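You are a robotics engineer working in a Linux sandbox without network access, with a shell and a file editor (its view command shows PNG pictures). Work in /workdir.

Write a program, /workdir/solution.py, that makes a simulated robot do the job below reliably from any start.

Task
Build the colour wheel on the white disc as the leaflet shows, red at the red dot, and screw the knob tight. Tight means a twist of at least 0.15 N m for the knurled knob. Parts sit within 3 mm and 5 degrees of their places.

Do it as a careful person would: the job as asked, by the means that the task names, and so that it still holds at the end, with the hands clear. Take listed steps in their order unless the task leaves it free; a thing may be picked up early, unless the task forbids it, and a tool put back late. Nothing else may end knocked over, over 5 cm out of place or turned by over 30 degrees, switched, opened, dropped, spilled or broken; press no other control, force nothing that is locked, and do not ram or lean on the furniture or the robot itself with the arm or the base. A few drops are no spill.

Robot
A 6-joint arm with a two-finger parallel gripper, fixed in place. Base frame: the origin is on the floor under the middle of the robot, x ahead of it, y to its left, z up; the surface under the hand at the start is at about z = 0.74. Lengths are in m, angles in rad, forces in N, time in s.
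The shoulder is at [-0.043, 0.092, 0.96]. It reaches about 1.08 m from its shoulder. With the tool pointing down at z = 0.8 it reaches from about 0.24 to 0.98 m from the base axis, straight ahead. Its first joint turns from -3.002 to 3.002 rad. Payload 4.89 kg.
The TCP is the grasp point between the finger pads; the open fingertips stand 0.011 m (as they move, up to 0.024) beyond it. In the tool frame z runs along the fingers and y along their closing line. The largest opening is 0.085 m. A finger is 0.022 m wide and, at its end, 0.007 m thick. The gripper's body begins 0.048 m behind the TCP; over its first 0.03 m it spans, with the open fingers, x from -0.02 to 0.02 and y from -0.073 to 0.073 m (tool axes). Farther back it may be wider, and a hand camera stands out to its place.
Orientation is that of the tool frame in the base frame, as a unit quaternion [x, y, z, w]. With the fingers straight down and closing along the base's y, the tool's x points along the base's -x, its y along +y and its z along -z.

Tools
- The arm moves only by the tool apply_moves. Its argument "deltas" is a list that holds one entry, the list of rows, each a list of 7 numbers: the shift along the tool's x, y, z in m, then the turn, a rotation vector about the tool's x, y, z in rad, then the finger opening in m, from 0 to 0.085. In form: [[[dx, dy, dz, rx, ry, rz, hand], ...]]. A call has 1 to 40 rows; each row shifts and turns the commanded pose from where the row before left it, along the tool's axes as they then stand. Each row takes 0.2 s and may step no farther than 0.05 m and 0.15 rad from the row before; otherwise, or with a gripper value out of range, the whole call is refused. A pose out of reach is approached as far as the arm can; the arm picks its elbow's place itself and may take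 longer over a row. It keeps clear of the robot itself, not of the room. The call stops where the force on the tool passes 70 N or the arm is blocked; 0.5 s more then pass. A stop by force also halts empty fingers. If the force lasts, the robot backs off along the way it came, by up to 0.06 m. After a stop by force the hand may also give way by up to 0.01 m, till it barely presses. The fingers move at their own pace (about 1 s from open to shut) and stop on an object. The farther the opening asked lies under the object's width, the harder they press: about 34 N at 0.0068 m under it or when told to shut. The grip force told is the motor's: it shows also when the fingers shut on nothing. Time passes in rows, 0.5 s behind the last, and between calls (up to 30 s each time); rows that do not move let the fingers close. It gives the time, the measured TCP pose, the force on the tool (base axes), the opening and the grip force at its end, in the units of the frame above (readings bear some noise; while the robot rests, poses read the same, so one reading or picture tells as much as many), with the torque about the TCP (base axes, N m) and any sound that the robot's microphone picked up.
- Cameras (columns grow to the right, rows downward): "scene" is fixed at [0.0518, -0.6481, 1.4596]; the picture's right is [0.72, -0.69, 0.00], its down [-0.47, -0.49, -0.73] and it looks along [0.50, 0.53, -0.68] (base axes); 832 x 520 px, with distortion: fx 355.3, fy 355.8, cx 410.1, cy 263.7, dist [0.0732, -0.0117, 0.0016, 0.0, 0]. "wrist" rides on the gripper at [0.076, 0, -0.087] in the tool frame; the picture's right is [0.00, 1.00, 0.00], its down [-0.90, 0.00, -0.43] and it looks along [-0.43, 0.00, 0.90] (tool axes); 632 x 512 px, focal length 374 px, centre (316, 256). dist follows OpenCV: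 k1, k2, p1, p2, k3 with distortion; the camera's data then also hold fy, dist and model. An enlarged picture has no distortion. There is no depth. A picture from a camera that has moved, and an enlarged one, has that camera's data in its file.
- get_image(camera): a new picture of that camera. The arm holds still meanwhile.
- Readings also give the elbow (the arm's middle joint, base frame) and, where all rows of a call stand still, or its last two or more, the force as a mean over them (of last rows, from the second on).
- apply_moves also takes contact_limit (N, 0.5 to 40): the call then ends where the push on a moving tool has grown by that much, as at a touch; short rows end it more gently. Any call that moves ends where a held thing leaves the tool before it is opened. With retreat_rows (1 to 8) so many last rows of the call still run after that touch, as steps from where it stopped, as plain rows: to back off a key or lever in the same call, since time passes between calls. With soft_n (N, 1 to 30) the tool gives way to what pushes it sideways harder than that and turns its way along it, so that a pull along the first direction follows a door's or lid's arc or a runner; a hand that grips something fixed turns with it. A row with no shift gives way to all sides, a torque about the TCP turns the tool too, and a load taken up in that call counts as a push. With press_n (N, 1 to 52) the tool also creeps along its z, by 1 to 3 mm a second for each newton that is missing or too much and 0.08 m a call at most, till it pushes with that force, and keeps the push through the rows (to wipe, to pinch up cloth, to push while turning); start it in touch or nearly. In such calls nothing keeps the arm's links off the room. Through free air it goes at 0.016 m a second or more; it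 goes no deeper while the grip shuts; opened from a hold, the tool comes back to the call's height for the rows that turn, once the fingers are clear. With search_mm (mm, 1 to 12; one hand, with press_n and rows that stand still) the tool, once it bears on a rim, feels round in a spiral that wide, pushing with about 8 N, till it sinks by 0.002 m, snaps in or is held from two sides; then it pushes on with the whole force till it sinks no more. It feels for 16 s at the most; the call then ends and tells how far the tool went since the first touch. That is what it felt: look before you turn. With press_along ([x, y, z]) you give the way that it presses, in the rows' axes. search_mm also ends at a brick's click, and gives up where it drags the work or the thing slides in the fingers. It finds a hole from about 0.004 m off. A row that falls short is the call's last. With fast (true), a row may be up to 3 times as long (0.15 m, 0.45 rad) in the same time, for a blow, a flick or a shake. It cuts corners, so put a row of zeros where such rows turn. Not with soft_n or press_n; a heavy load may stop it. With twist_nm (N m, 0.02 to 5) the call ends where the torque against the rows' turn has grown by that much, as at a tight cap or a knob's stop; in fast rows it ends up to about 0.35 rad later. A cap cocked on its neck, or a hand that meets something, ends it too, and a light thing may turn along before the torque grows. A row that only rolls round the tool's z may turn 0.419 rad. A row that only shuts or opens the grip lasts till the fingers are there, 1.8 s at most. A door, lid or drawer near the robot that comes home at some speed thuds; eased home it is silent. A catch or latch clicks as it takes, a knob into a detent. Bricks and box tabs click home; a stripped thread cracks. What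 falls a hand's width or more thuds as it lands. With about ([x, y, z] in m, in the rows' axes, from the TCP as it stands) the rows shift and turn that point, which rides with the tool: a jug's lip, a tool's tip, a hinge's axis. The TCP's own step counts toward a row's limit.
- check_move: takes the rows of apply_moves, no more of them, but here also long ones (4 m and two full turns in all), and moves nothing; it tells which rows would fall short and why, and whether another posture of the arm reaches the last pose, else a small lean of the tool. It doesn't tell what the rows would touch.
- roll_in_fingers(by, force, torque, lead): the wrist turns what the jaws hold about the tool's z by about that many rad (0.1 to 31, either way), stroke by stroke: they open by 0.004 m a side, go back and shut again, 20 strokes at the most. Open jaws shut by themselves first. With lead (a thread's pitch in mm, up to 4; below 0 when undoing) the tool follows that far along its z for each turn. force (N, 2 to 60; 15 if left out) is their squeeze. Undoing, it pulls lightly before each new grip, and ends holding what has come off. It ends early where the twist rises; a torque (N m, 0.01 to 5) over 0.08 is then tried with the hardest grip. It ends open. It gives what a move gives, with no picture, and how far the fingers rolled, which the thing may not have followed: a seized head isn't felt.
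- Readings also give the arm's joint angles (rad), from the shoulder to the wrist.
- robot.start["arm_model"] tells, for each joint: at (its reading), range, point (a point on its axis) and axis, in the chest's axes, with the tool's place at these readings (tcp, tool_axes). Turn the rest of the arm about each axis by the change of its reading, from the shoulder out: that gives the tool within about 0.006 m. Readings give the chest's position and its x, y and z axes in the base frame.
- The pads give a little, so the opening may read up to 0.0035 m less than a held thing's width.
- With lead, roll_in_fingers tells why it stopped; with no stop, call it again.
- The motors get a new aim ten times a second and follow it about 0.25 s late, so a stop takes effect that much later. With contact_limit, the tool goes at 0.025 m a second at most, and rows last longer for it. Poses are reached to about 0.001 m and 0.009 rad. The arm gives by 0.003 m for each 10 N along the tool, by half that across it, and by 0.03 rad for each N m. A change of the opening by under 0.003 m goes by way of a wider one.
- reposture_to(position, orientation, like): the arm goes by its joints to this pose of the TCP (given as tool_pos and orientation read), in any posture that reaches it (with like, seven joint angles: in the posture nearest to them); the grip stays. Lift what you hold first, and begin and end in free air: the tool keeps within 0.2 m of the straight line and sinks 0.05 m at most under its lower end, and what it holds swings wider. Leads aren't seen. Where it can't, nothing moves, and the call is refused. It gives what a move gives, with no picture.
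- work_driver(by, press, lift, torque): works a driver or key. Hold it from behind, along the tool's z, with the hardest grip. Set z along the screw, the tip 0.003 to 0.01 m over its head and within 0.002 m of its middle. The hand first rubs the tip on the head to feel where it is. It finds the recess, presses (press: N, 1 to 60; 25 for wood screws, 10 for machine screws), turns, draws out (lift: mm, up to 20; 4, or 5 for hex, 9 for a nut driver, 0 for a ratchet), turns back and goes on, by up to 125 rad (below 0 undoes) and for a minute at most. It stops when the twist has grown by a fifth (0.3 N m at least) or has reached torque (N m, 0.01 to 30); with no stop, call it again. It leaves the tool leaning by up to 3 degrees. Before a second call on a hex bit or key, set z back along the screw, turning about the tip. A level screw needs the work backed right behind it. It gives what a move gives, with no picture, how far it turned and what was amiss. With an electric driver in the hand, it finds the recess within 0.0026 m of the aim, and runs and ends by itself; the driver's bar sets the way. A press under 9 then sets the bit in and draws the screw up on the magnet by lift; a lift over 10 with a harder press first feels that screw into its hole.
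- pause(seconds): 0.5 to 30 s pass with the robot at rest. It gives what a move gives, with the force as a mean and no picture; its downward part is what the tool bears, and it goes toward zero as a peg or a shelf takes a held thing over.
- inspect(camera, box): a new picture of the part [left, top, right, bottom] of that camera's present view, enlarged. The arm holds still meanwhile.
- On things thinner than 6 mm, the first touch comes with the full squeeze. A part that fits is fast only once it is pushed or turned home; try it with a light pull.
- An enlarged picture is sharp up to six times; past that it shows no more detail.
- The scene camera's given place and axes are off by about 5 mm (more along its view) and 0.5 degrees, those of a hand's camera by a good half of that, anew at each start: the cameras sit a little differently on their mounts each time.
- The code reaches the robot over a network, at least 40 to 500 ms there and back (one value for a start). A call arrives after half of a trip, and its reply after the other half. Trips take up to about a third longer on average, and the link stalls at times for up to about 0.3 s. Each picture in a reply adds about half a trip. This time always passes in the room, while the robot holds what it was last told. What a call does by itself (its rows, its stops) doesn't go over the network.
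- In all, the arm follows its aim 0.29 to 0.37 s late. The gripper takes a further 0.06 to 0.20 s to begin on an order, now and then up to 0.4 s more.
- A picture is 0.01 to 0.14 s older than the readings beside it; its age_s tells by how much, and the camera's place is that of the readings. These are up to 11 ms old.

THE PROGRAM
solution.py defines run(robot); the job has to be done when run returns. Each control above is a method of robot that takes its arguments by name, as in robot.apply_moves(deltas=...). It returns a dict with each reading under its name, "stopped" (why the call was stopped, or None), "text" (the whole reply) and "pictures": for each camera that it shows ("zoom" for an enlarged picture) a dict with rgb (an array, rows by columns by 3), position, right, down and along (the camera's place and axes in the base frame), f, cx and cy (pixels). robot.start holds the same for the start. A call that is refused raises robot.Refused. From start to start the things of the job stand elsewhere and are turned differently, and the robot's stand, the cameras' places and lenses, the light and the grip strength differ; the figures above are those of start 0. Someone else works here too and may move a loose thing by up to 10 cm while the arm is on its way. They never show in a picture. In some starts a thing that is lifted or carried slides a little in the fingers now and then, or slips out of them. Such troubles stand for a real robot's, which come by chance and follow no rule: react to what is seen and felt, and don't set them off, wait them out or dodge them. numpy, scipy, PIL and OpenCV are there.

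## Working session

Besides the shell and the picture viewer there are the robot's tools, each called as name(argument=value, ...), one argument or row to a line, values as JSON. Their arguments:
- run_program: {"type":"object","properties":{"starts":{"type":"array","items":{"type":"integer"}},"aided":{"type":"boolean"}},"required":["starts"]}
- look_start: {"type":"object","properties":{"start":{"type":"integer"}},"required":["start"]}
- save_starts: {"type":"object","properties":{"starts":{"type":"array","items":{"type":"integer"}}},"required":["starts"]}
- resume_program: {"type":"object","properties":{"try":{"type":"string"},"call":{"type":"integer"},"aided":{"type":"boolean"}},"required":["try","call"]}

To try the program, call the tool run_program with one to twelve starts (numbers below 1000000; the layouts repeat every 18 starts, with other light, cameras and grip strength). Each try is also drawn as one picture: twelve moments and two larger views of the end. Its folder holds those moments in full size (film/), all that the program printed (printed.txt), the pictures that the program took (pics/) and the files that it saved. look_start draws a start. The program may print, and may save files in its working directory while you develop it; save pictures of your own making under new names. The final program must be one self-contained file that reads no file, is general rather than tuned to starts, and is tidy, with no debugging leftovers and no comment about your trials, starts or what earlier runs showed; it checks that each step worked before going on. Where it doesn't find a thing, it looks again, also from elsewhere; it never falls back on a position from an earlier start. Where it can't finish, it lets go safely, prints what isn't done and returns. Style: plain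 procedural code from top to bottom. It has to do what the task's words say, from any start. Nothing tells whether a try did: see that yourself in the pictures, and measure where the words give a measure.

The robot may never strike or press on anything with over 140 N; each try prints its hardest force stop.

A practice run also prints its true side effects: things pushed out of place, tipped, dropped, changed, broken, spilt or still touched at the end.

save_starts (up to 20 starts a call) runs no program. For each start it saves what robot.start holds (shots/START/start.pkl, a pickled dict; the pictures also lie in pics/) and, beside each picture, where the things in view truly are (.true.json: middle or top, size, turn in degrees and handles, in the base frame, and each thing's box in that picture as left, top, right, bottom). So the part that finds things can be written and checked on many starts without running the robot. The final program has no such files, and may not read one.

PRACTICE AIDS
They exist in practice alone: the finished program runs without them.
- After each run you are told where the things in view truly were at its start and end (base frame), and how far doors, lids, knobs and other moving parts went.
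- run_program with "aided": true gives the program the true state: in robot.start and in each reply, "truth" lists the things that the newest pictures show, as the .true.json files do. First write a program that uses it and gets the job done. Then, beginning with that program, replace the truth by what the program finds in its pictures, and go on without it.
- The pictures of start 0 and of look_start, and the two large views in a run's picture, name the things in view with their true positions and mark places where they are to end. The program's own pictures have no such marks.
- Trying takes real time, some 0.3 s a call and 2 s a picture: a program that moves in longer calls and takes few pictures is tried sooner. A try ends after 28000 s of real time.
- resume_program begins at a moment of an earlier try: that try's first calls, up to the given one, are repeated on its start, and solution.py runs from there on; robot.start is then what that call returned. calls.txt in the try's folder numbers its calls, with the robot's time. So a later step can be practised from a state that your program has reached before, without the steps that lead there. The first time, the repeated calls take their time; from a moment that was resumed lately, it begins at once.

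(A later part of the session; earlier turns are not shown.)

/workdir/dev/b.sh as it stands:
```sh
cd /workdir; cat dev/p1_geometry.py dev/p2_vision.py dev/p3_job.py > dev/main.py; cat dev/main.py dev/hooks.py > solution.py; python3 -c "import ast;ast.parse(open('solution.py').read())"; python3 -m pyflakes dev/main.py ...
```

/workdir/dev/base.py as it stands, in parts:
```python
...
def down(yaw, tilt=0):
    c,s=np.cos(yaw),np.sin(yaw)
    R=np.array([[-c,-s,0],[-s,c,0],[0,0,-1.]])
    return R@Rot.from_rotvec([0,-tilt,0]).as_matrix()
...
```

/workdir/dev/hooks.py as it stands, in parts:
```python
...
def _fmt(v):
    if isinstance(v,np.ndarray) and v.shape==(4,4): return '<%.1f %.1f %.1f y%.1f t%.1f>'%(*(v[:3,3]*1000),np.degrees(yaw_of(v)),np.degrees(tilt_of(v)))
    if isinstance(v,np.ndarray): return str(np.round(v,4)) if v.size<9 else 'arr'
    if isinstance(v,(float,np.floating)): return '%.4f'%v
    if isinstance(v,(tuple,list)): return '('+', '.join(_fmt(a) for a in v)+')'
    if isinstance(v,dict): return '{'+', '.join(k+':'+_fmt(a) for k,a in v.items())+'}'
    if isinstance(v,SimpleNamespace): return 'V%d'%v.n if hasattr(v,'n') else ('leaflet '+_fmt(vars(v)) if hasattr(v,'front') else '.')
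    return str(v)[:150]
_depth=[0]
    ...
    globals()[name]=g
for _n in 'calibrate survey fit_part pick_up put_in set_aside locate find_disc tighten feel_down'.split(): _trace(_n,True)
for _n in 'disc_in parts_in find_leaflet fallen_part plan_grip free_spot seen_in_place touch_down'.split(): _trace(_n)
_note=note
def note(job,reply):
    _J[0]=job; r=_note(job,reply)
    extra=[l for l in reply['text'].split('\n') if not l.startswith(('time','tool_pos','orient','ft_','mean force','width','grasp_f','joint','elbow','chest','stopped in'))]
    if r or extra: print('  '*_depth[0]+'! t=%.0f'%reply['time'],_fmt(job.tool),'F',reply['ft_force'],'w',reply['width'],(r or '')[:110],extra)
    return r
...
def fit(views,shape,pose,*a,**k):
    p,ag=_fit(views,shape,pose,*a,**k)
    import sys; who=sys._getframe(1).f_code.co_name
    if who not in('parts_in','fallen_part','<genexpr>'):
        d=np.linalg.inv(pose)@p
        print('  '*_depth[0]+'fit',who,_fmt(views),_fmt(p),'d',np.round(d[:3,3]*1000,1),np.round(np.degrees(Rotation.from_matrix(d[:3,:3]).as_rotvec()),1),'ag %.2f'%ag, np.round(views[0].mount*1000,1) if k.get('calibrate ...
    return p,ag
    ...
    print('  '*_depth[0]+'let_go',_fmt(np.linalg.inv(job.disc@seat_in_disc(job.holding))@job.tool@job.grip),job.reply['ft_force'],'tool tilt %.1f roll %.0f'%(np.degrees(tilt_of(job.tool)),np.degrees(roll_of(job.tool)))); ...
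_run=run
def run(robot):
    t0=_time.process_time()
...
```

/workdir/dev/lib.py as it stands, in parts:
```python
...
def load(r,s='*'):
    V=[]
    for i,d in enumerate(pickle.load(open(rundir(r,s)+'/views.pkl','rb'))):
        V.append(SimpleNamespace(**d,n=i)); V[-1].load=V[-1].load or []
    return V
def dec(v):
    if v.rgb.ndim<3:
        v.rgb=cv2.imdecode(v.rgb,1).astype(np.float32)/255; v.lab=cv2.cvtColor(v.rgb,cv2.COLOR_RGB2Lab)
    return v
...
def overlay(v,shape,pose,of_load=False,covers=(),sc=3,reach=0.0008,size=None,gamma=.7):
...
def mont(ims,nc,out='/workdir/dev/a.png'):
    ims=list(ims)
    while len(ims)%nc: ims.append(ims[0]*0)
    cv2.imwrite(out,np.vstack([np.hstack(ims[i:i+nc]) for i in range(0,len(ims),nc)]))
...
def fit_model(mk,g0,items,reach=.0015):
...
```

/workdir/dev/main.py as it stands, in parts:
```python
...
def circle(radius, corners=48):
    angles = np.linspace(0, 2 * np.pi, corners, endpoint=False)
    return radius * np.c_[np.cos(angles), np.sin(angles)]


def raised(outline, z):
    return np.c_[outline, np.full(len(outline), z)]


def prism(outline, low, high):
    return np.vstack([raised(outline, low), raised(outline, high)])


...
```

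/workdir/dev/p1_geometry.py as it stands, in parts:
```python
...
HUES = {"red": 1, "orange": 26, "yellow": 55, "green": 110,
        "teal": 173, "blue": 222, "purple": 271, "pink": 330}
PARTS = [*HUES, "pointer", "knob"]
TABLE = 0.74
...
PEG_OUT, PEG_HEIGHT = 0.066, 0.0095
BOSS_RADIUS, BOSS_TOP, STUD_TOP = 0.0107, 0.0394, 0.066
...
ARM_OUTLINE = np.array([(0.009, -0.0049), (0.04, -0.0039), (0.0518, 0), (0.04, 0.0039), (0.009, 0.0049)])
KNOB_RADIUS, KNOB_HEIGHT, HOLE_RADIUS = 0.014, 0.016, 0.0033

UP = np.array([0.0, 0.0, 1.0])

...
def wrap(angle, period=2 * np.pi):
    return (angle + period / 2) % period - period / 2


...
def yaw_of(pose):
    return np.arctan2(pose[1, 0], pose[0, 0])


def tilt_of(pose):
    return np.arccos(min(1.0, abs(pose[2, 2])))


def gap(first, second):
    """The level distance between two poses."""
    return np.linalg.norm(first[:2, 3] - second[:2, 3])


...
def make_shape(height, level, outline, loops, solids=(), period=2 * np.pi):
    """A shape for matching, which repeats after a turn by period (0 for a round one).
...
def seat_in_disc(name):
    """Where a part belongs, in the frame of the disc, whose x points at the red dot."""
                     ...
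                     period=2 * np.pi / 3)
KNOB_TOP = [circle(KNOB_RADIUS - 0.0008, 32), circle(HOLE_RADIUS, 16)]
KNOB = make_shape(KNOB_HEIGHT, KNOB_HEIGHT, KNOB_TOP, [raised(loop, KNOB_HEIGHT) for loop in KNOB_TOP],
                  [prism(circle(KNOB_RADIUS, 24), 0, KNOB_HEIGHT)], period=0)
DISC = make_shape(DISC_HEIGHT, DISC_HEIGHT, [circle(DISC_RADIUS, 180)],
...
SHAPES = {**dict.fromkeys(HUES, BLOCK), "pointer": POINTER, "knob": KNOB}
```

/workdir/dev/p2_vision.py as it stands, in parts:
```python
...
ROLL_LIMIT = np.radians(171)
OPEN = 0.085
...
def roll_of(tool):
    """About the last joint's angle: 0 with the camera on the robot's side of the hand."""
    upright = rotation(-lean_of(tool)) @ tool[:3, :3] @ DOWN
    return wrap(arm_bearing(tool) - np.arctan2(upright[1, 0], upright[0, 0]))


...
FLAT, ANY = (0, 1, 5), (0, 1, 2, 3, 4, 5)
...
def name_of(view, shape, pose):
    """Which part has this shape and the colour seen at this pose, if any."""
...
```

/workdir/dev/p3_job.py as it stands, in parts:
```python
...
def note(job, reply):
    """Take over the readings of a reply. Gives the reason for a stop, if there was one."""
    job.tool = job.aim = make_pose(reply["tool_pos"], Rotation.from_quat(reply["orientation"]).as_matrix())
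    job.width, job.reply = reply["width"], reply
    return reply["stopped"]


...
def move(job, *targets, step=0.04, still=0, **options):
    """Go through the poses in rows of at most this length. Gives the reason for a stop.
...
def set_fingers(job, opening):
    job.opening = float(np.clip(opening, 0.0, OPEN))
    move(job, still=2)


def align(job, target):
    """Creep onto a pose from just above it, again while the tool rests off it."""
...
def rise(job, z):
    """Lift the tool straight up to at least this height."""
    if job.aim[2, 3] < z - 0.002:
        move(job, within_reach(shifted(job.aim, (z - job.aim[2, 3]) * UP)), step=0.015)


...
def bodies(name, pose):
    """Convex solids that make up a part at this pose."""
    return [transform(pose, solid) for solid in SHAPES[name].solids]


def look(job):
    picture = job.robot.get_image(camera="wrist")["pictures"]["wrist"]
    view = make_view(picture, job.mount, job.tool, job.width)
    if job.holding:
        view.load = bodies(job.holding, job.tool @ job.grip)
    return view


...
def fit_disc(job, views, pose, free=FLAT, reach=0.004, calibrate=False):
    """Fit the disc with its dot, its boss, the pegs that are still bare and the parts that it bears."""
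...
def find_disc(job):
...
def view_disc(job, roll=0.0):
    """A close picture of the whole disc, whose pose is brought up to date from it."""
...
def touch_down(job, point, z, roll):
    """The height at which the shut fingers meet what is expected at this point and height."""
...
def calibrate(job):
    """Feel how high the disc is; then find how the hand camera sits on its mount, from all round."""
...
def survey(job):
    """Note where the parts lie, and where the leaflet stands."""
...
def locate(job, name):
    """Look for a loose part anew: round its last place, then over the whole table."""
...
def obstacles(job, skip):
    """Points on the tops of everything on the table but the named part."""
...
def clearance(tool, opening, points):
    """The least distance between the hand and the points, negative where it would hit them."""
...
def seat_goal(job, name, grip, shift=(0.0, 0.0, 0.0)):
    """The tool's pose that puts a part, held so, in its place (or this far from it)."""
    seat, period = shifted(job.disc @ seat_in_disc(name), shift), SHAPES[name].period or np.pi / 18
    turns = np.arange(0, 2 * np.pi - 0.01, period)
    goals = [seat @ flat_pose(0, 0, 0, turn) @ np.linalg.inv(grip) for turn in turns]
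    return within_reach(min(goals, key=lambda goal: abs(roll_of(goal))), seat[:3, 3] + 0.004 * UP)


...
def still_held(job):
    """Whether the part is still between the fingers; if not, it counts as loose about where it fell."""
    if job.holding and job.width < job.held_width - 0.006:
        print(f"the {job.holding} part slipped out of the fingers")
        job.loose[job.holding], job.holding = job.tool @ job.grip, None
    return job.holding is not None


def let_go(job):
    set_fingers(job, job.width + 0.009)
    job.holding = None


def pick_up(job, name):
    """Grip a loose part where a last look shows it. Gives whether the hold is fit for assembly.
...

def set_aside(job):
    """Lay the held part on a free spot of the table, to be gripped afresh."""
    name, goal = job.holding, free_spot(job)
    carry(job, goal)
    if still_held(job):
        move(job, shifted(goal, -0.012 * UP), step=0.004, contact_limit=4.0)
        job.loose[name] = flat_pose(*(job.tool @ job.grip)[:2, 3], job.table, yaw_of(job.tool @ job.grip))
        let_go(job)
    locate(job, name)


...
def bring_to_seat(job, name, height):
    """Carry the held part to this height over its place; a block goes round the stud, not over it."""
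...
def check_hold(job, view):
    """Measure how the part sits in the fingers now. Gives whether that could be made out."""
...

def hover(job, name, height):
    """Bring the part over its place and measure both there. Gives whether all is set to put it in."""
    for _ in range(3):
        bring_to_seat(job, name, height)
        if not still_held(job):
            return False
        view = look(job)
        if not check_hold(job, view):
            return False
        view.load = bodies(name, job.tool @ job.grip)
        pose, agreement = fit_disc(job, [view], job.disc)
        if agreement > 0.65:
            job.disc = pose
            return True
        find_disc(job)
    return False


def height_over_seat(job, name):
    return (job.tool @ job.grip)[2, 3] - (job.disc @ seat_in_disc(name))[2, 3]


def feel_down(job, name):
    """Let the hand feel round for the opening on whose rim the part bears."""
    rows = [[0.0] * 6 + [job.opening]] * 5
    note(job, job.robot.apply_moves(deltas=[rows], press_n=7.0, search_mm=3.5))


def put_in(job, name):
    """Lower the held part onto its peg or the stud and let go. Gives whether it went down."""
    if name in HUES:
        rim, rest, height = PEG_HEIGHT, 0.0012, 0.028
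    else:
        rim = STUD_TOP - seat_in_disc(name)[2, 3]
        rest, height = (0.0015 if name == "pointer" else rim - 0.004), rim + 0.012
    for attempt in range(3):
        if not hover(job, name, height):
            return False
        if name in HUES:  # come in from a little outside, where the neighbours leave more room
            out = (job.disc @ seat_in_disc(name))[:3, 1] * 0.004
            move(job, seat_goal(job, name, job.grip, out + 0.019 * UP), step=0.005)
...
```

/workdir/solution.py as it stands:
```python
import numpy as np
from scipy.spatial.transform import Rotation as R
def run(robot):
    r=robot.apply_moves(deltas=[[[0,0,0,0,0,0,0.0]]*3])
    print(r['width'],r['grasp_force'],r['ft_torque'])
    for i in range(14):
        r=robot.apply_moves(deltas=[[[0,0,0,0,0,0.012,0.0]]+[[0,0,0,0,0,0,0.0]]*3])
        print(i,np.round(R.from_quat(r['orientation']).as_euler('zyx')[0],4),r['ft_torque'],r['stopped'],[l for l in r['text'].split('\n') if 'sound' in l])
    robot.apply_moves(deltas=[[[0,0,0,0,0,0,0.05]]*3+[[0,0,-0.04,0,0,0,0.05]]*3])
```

```bash
cd /workdir && python3 - <<'EOF'
s=open('dev/p3_job.py').read()
a=s.index('def hover(job'); 
new='''def hover(job, name, height):
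    """Bring the part over its place and measure both there. Gives whether all is set to put it in."""
    for _ in range(3):
        bring_to_seat(job, name, height)
        if not still_held(job):
            return False
        view = look(job)
        if not check_hold(job, view):
            return False
        view.load = bodies(name, job.tool @ job.grip)
        pose, agreement = fit_disc(job, [view], job.disc)
        if agreement > 0.65:
            job.disc = pose
            goal = seat_goal(job, name, job.grip)
            return (tilt_of(job.grip) < np.radians(4) and abs(roll_of(goal)) < ROLL_LIMIT + 0.1
                    and clearance(goal, job.width, obstacles(job, name)) > 0.0005)
        find_disc(job)
    return False


def height_over_seat(job, name):
    return (job.tool @ job.grip)[2, 3] - (job.disc @ seat_in_disc(name))[2, 3]


def press(job, **options):
    note(job, job.robot.apply_moves(deltas=[[[0.0] * 6 + [job.opening]] * 12], **options))


def put_in(job, name):
    """Lower the held part onto its peg or the stud and let go. Gives whether it went down."""
    if name in HUES:
        rim, rest, height = PEG_HEIGHT, 0.0012, 0.028
    else:
        rim = STUD_TOP - seat_in_disc(name)[2, 3]
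        rest, height = (0.0015 if name == "pointer" else rim - 0.004), rim + 0.012
    for attempt in range(3):
        if not hover(job, name, height):
            return False
        blocked = None
        if name in HUES:  # come in from a little outside, where the neighbours leave more room
            out = (job.disc @ seat_in_disc(name))[:3, 1] * 0.004
            move(job, seat_goal(job, name, job.grip, out + 0.019 * UP), step=0.005)
            blocked = move(job, seat_goal(job, name, job.grip, out + 0.013 * UP), step=0.003, contact_limit=4.0)
        if not blocked:
            align(job, seat_goal(job, name, job.grip, (rim + 0.003) * UP))
            move(job, seat_goal(job, name, job.grip, -0.002 * UP), step=0.002, contact_limit=7.0)
        if still_held(job) and rest < height_over_seat(job, name) < rim + 0.002:
            press(job, press_n=10.0)
        if attempt and still_held(job) and rim - 0.003 < height_over_seat(job, name) < rim + 0.002:
            press(job, press_n=7.0, search_mm=3.5)
        if not still_held(job):
            return False
        if height_over_seat(job, name) < rest:
            let_go(job)
            return True
    return False


def seen_in_place(job, name, view):
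    """Whether the view shows a part in its place on the disc; notes just where it sits."""
    shape, seat = SHAPES[name], job.disc @ seat_in_disc(name)
    top = make_shape(shape.height, shape.level, [], shape.loops, shape.solids * (name == "pointer"))
    pose, agreement = fit([view], top, seat, FLAT if shape.period else (0, 1), 0.004)
    if (agreement < 0.55 or name_of(view, shape, pose) != name
            or gap(pose, seat) > 0.0025 or abs(wrap(yaw_of(pose) - yaw_of(seat))) > np.radians(3.5)):
        return False
    job.fitted[name] = np.linalg.inv(job.disc) @ pose
    return True


def fit_part(job, name):
    """Get one part from the table into its place, whatever goes amiss on the way."""
    for _ in range(12):
        if name not in job.loose:
            locate(job, name)
        direct = pick_up(job, name)
        if not job.holding:
            continue
        if direct and put_in(job, name):
            if name == "knob":
                return
            job.fitted[name] = seat_in_disc(name)
            if any(seen_in_place(job, name, view_disc(job, roll)) for roll in (0.0, 1.4)):
                return
            print(f"the {name} part does not sit in its place")
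            del job.fitted[name]
            job.loose[name] = job.disc @ seat_in_disc(name)
        if still_held(job):
            set_aside(job)
        else:
            locate(job, name)
    raise RuntimeError(f"the {name} part could not be put in its place")


def tighten(job):
    """Run the knob down the thread and twist it tight, then feel that it lies on the pointer."""
    for _ in range(4):
        stopped = note(job, job.robot.roll_in_fingers(by=25.0, torque=KNOB_TWIST, lead=KNOB_LEAD))
        job.opening = job.width
        if stopped and "torque asked for" in stopped:
            break
    else:
        raise RuntimeError("the knob's twist did not rise")
    rise(job, job.table + 0.12)
    expected = (job.disc @ seat_in_disc("knob"))[2, 3] + KNOB_HEIGHT
    top = touch_down(job, job.disc[:3, 3], expected, 0.0)
    if top is None or abs(top - expected) > 0.002:
        raise RuntimeError("the knob is not right down on the pointer")
    job.fitted["knob"] = seat_in_disc("knob")


def check_wheel(job):
    """Look the finished wheel over; a part that no view shows in its place does not count as fitted."""
    unseen = PARTS[:-1]
    for roll in (0.0, 1.4, -1.4):
        view = view_disc(job, roll)
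        unseen = [name for name in unseen if not seen_in_place(job, name, view)]
        if not unseen:
            return
    for name in unseen:
        del job.fitted[name]
    raise RuntimeError("parts have left their places")


def withdraw(job):
    """Lay down what the hand still holds and take it clear of the work."""
    if still_held(job):
        lay_down(job)
    set_fingers(job, job.width + 0.009)
    rise(job, job.table + 0.2)


def run(robot):
    job = SimpleNamespace(robot=robot, table=TABLE, mount=np.zeros(6), opening=OPEN, holding=None, grip=None,
                          held_width=0.0, disc=None, leaflet=None, area=None, loose={}, fitted={}, failed=[])
    note(job, robot.start)
    try:
        calibrate(job)
        survey(job)
        for name in PARTS:
            fit_part(job, name)
        tighten(job)
        check_wheel(job)
        print("the wheel is built and the knob is tight")
    except (RuntimeError, robot.Refused) as trouble:
        print(f"stopped: {trouble}; not done: {', '.join(name for name in PARTS if name not in job.fitted)}")
    withdraw(job)
'''
s=s[:a]+new
s=s.replace('''def set_aside(job):
    """Lay the held part on a free spot of the table, to be gripped afresh."""
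    name, goal''','''def lay_down(job):
    """Lay the held part on a free spot of the table."""
    name, goal''')
s=s.replace('''        let_go(job)
    locate(job, name)
''','''        let_go(job)
''')
s=s.replace('''        if still_held(job):
            set_aside(job)
        else:
            locate(job, name)
''','''        if still_held(job):
            lay_down(job)
        locate(job, name)
''')
open('dev/p3_job.py','w').write(s)
g=open('dev/p1_geometry.py').read()
g=g.replace('''KNOB_RADIUS, KNOB_HEIGHT, HOLE_RADIUS = 0.014, 0.016, 0.0033
''','''KNOB_RADIUS, KNOB_HEIGHT, HOLE_RADIUS = 0.014, 0.016, 0.0033
KNOB_TWIST, KNOB_LEAD = 0.25, 1.0  # N m, with a margin over the 0.15 asked for; mm a turn
''')
open('dev/p1_geometry.py','w').write(g)
h=open('dev/hooks.py').read()
h=h.replace('set_aside locate find_disc tighten feel_down','lay_down locate find_disc tighten press')
h=h.replace("free_spot seen_in_place touch_down","free_spot touch_down")
h=h.replace('''_run=run
''','''_hover=hover
def hover(job,name,height):
    r=_hover(job,name,height)
    if not r: print('  '*_depth[0]+'hover FALSE', job.holding, _fmt(job.grip))
    return r
_sip=seen_in_place
def seen_in_place(job,name,view):
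    r=_sip(job,name,view)
    if not r: print('  '*_depth[0]+'NOT seen_in_place',name)
    return r
_run=run
''')
h=h.replace("extra=[l for l in reply['text'].split('\\n') if not l.startswith(('time',","extra=[l[:90] for l in reply['text'].split('\\n') if not l.startswith(('time',")
open('dev/hooks.py','w').write(h)
EOF
sh dev/b.sh; grep -n "time:" dev/hooks.py; python3 - <<'EOF'
import pickle,sys
sys.argv=['x']
exec(open('/workdir/dev/lib.py').read())
ims=[]
for r,s,idx in ((12,0,(36,37,38)),(12,1,(-3,-2,-1)),(12,2,(41,42,43))):
    V=load(r,s)
    for i in idx:
        v=V[i]
        if v.holding: P=v.tool@v.grip
        elif 'knob' in v.loose: P=v.loose['knob']
        else: P=v.disc@seat_in_disc('knob')
        dec(v)
        P,ag=fit([v],KNOB,P,(0,1),of_load=bool(v.holding))
        ims.append(overlay(v,KNOB,P,bool(v.holding),sc=3,size=(400,400)))
mont(ims,3)
EOF
```

```text
(no output)
```

View /workdir/dev/a.png

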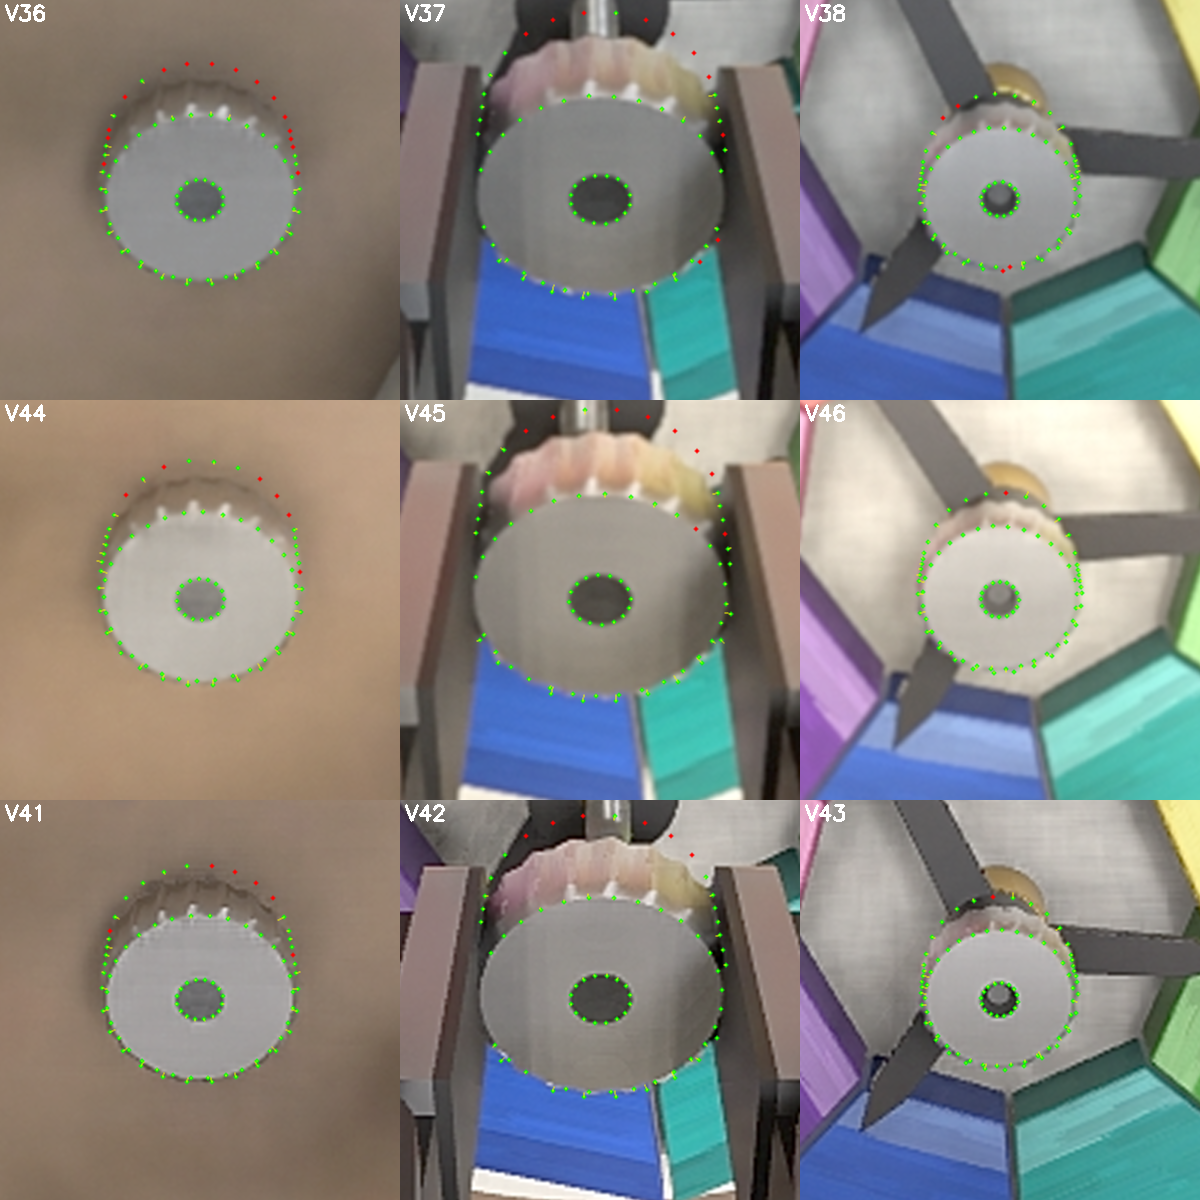

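```bash
cd /workdir && python3 - <<'EOF'
exec(open('/workdir/dev/lib.py').read())
def mk(g):
    rt,rh,R,lo,hi=g
    top=[circle(rt,32),circle(rh,16)]
    return make_shape(KNOB_HEIGHT,KNOB_HEIGHT,top,[raised(l,KNOB_HEIGHT) for l in top],[prism(circle(R,24),lo,hi)],period=0)
items=[]
for r,s,idx in ((12,0,(36,37,38)),(12,1,(-3,-2,-1)),(12,2,(41,42,43))):
    V=load(r,s)
    for i in idx:
        v=V[i]
        if v.holding: P=v.tool@v.grip
        elif 'knob' in v.loose: P=v.loose['knob']
        else: P=v.disc@seat_in_disc('knob')
        dec(v)
        P,ag=fit([v],KNOB,P,(0,1),of_load=bool(v.holding))
        items.append((v,P,bool(v.holding)))
g,Ps,m=fit_model(mk,np.array([.0132,.0033,.0137,.005,.0155]),items)
print(g,m)
for gg in (g,[.0133,.0033,.0137,.005,.015]):
  print([round(fit([v],mk(gg),P,(0,1),of_load=ol)[1],2) for v,P,ol in items])
mont([overlay(v,mk(g),P,ol,sc=3,size=(330,330)) for (v,_,ol),P in zip(items,Ps)][:6],3)
EOF
```

```text
[0.01318165 0.00334977 0.0131457  0.0033041  0.01611138] 0.26063543595205735
[0.88, 0.92, 0.89, 0.93, 0.91, 0.7, 0.91, 0.95, 0.89]
[0.86, 0.96, 0.76, 0.93, 0.91, 0.82, 0.91, 0.97, 0.81]
```

View /workdir/dev/a.png

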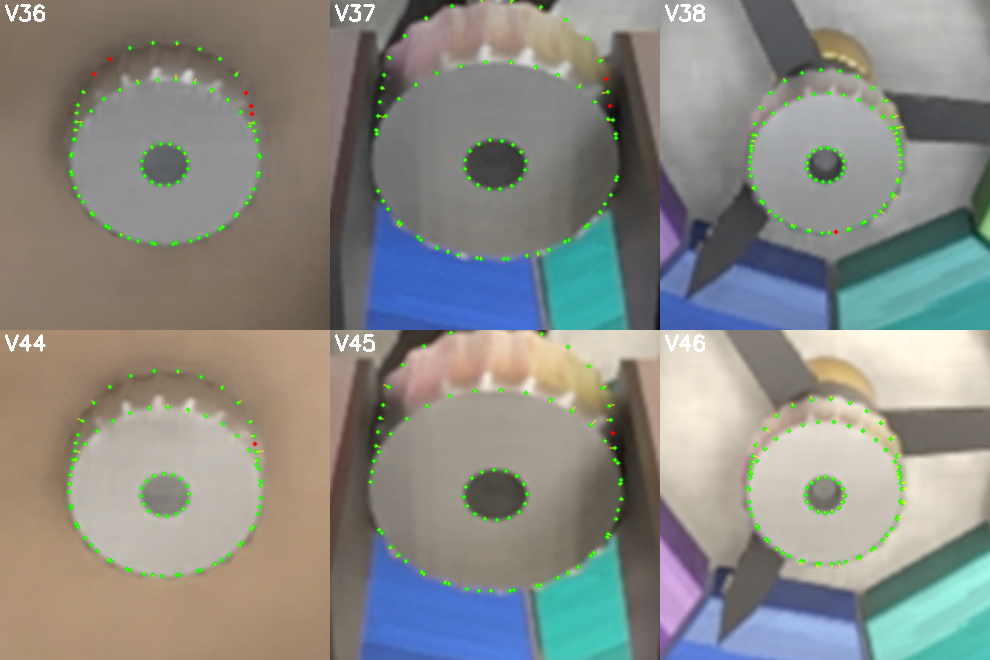

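```bash
cd /workdir && python3 - <<'EOF'
g=open('dev/p1_geometry.py').read()
g=g.replace('KNOB_RADIUS, KNOB_HEIGHT, HOLE_RADIUS = 0.014, 0.016, 0.0033','KNOB_RADIUS, KNOB_HEIGHT, KNOB_COLLAR, HOLE_RADIUS = 0.0132, 0.016, 0.0035, 0.0033')
g=g.replace('circle(KNOB_RADIUS - 0.0008, 32)','circle(KNOB_RADIUS, 32)').replace('[prism(circle(KNOB_RADIUS, 24), 0, KNOB_HEIGHT)]','[prism(circle(KNOB_RADIUS, 24), KNOB_COLLAR, KNOB_HEIGHT)]')
open('dev/p1_geometry.py','w').write(g)
EOF
sh dev/b.sh
cat > dev/ev.sh <<'EOF'
# events only: ev.sh RUN
for d in runs/$1_start*; do echo "== $d: $(grep -c . $d/printed.txt) lines, $(tail -1 $d/calls.txt), $(tail -1 $d/printed.txt)"; grep -v "^time:" $d/printed.txt | grep "slipped\|did not\|does not\|FALSE\|NOT seen\|> locate\|> lay_down\|> press\|stopped:\|Trace\|Error\|fallen\|left the\|sound\|thud\|wheel is\|> find_disc () t=[1-9]" | grep -v "torque asked" | sed 's/^ *//' | cut -c1-${2:-110} | tr '\n' ';'; echo; done
EOF
```

```text
(no output)
```

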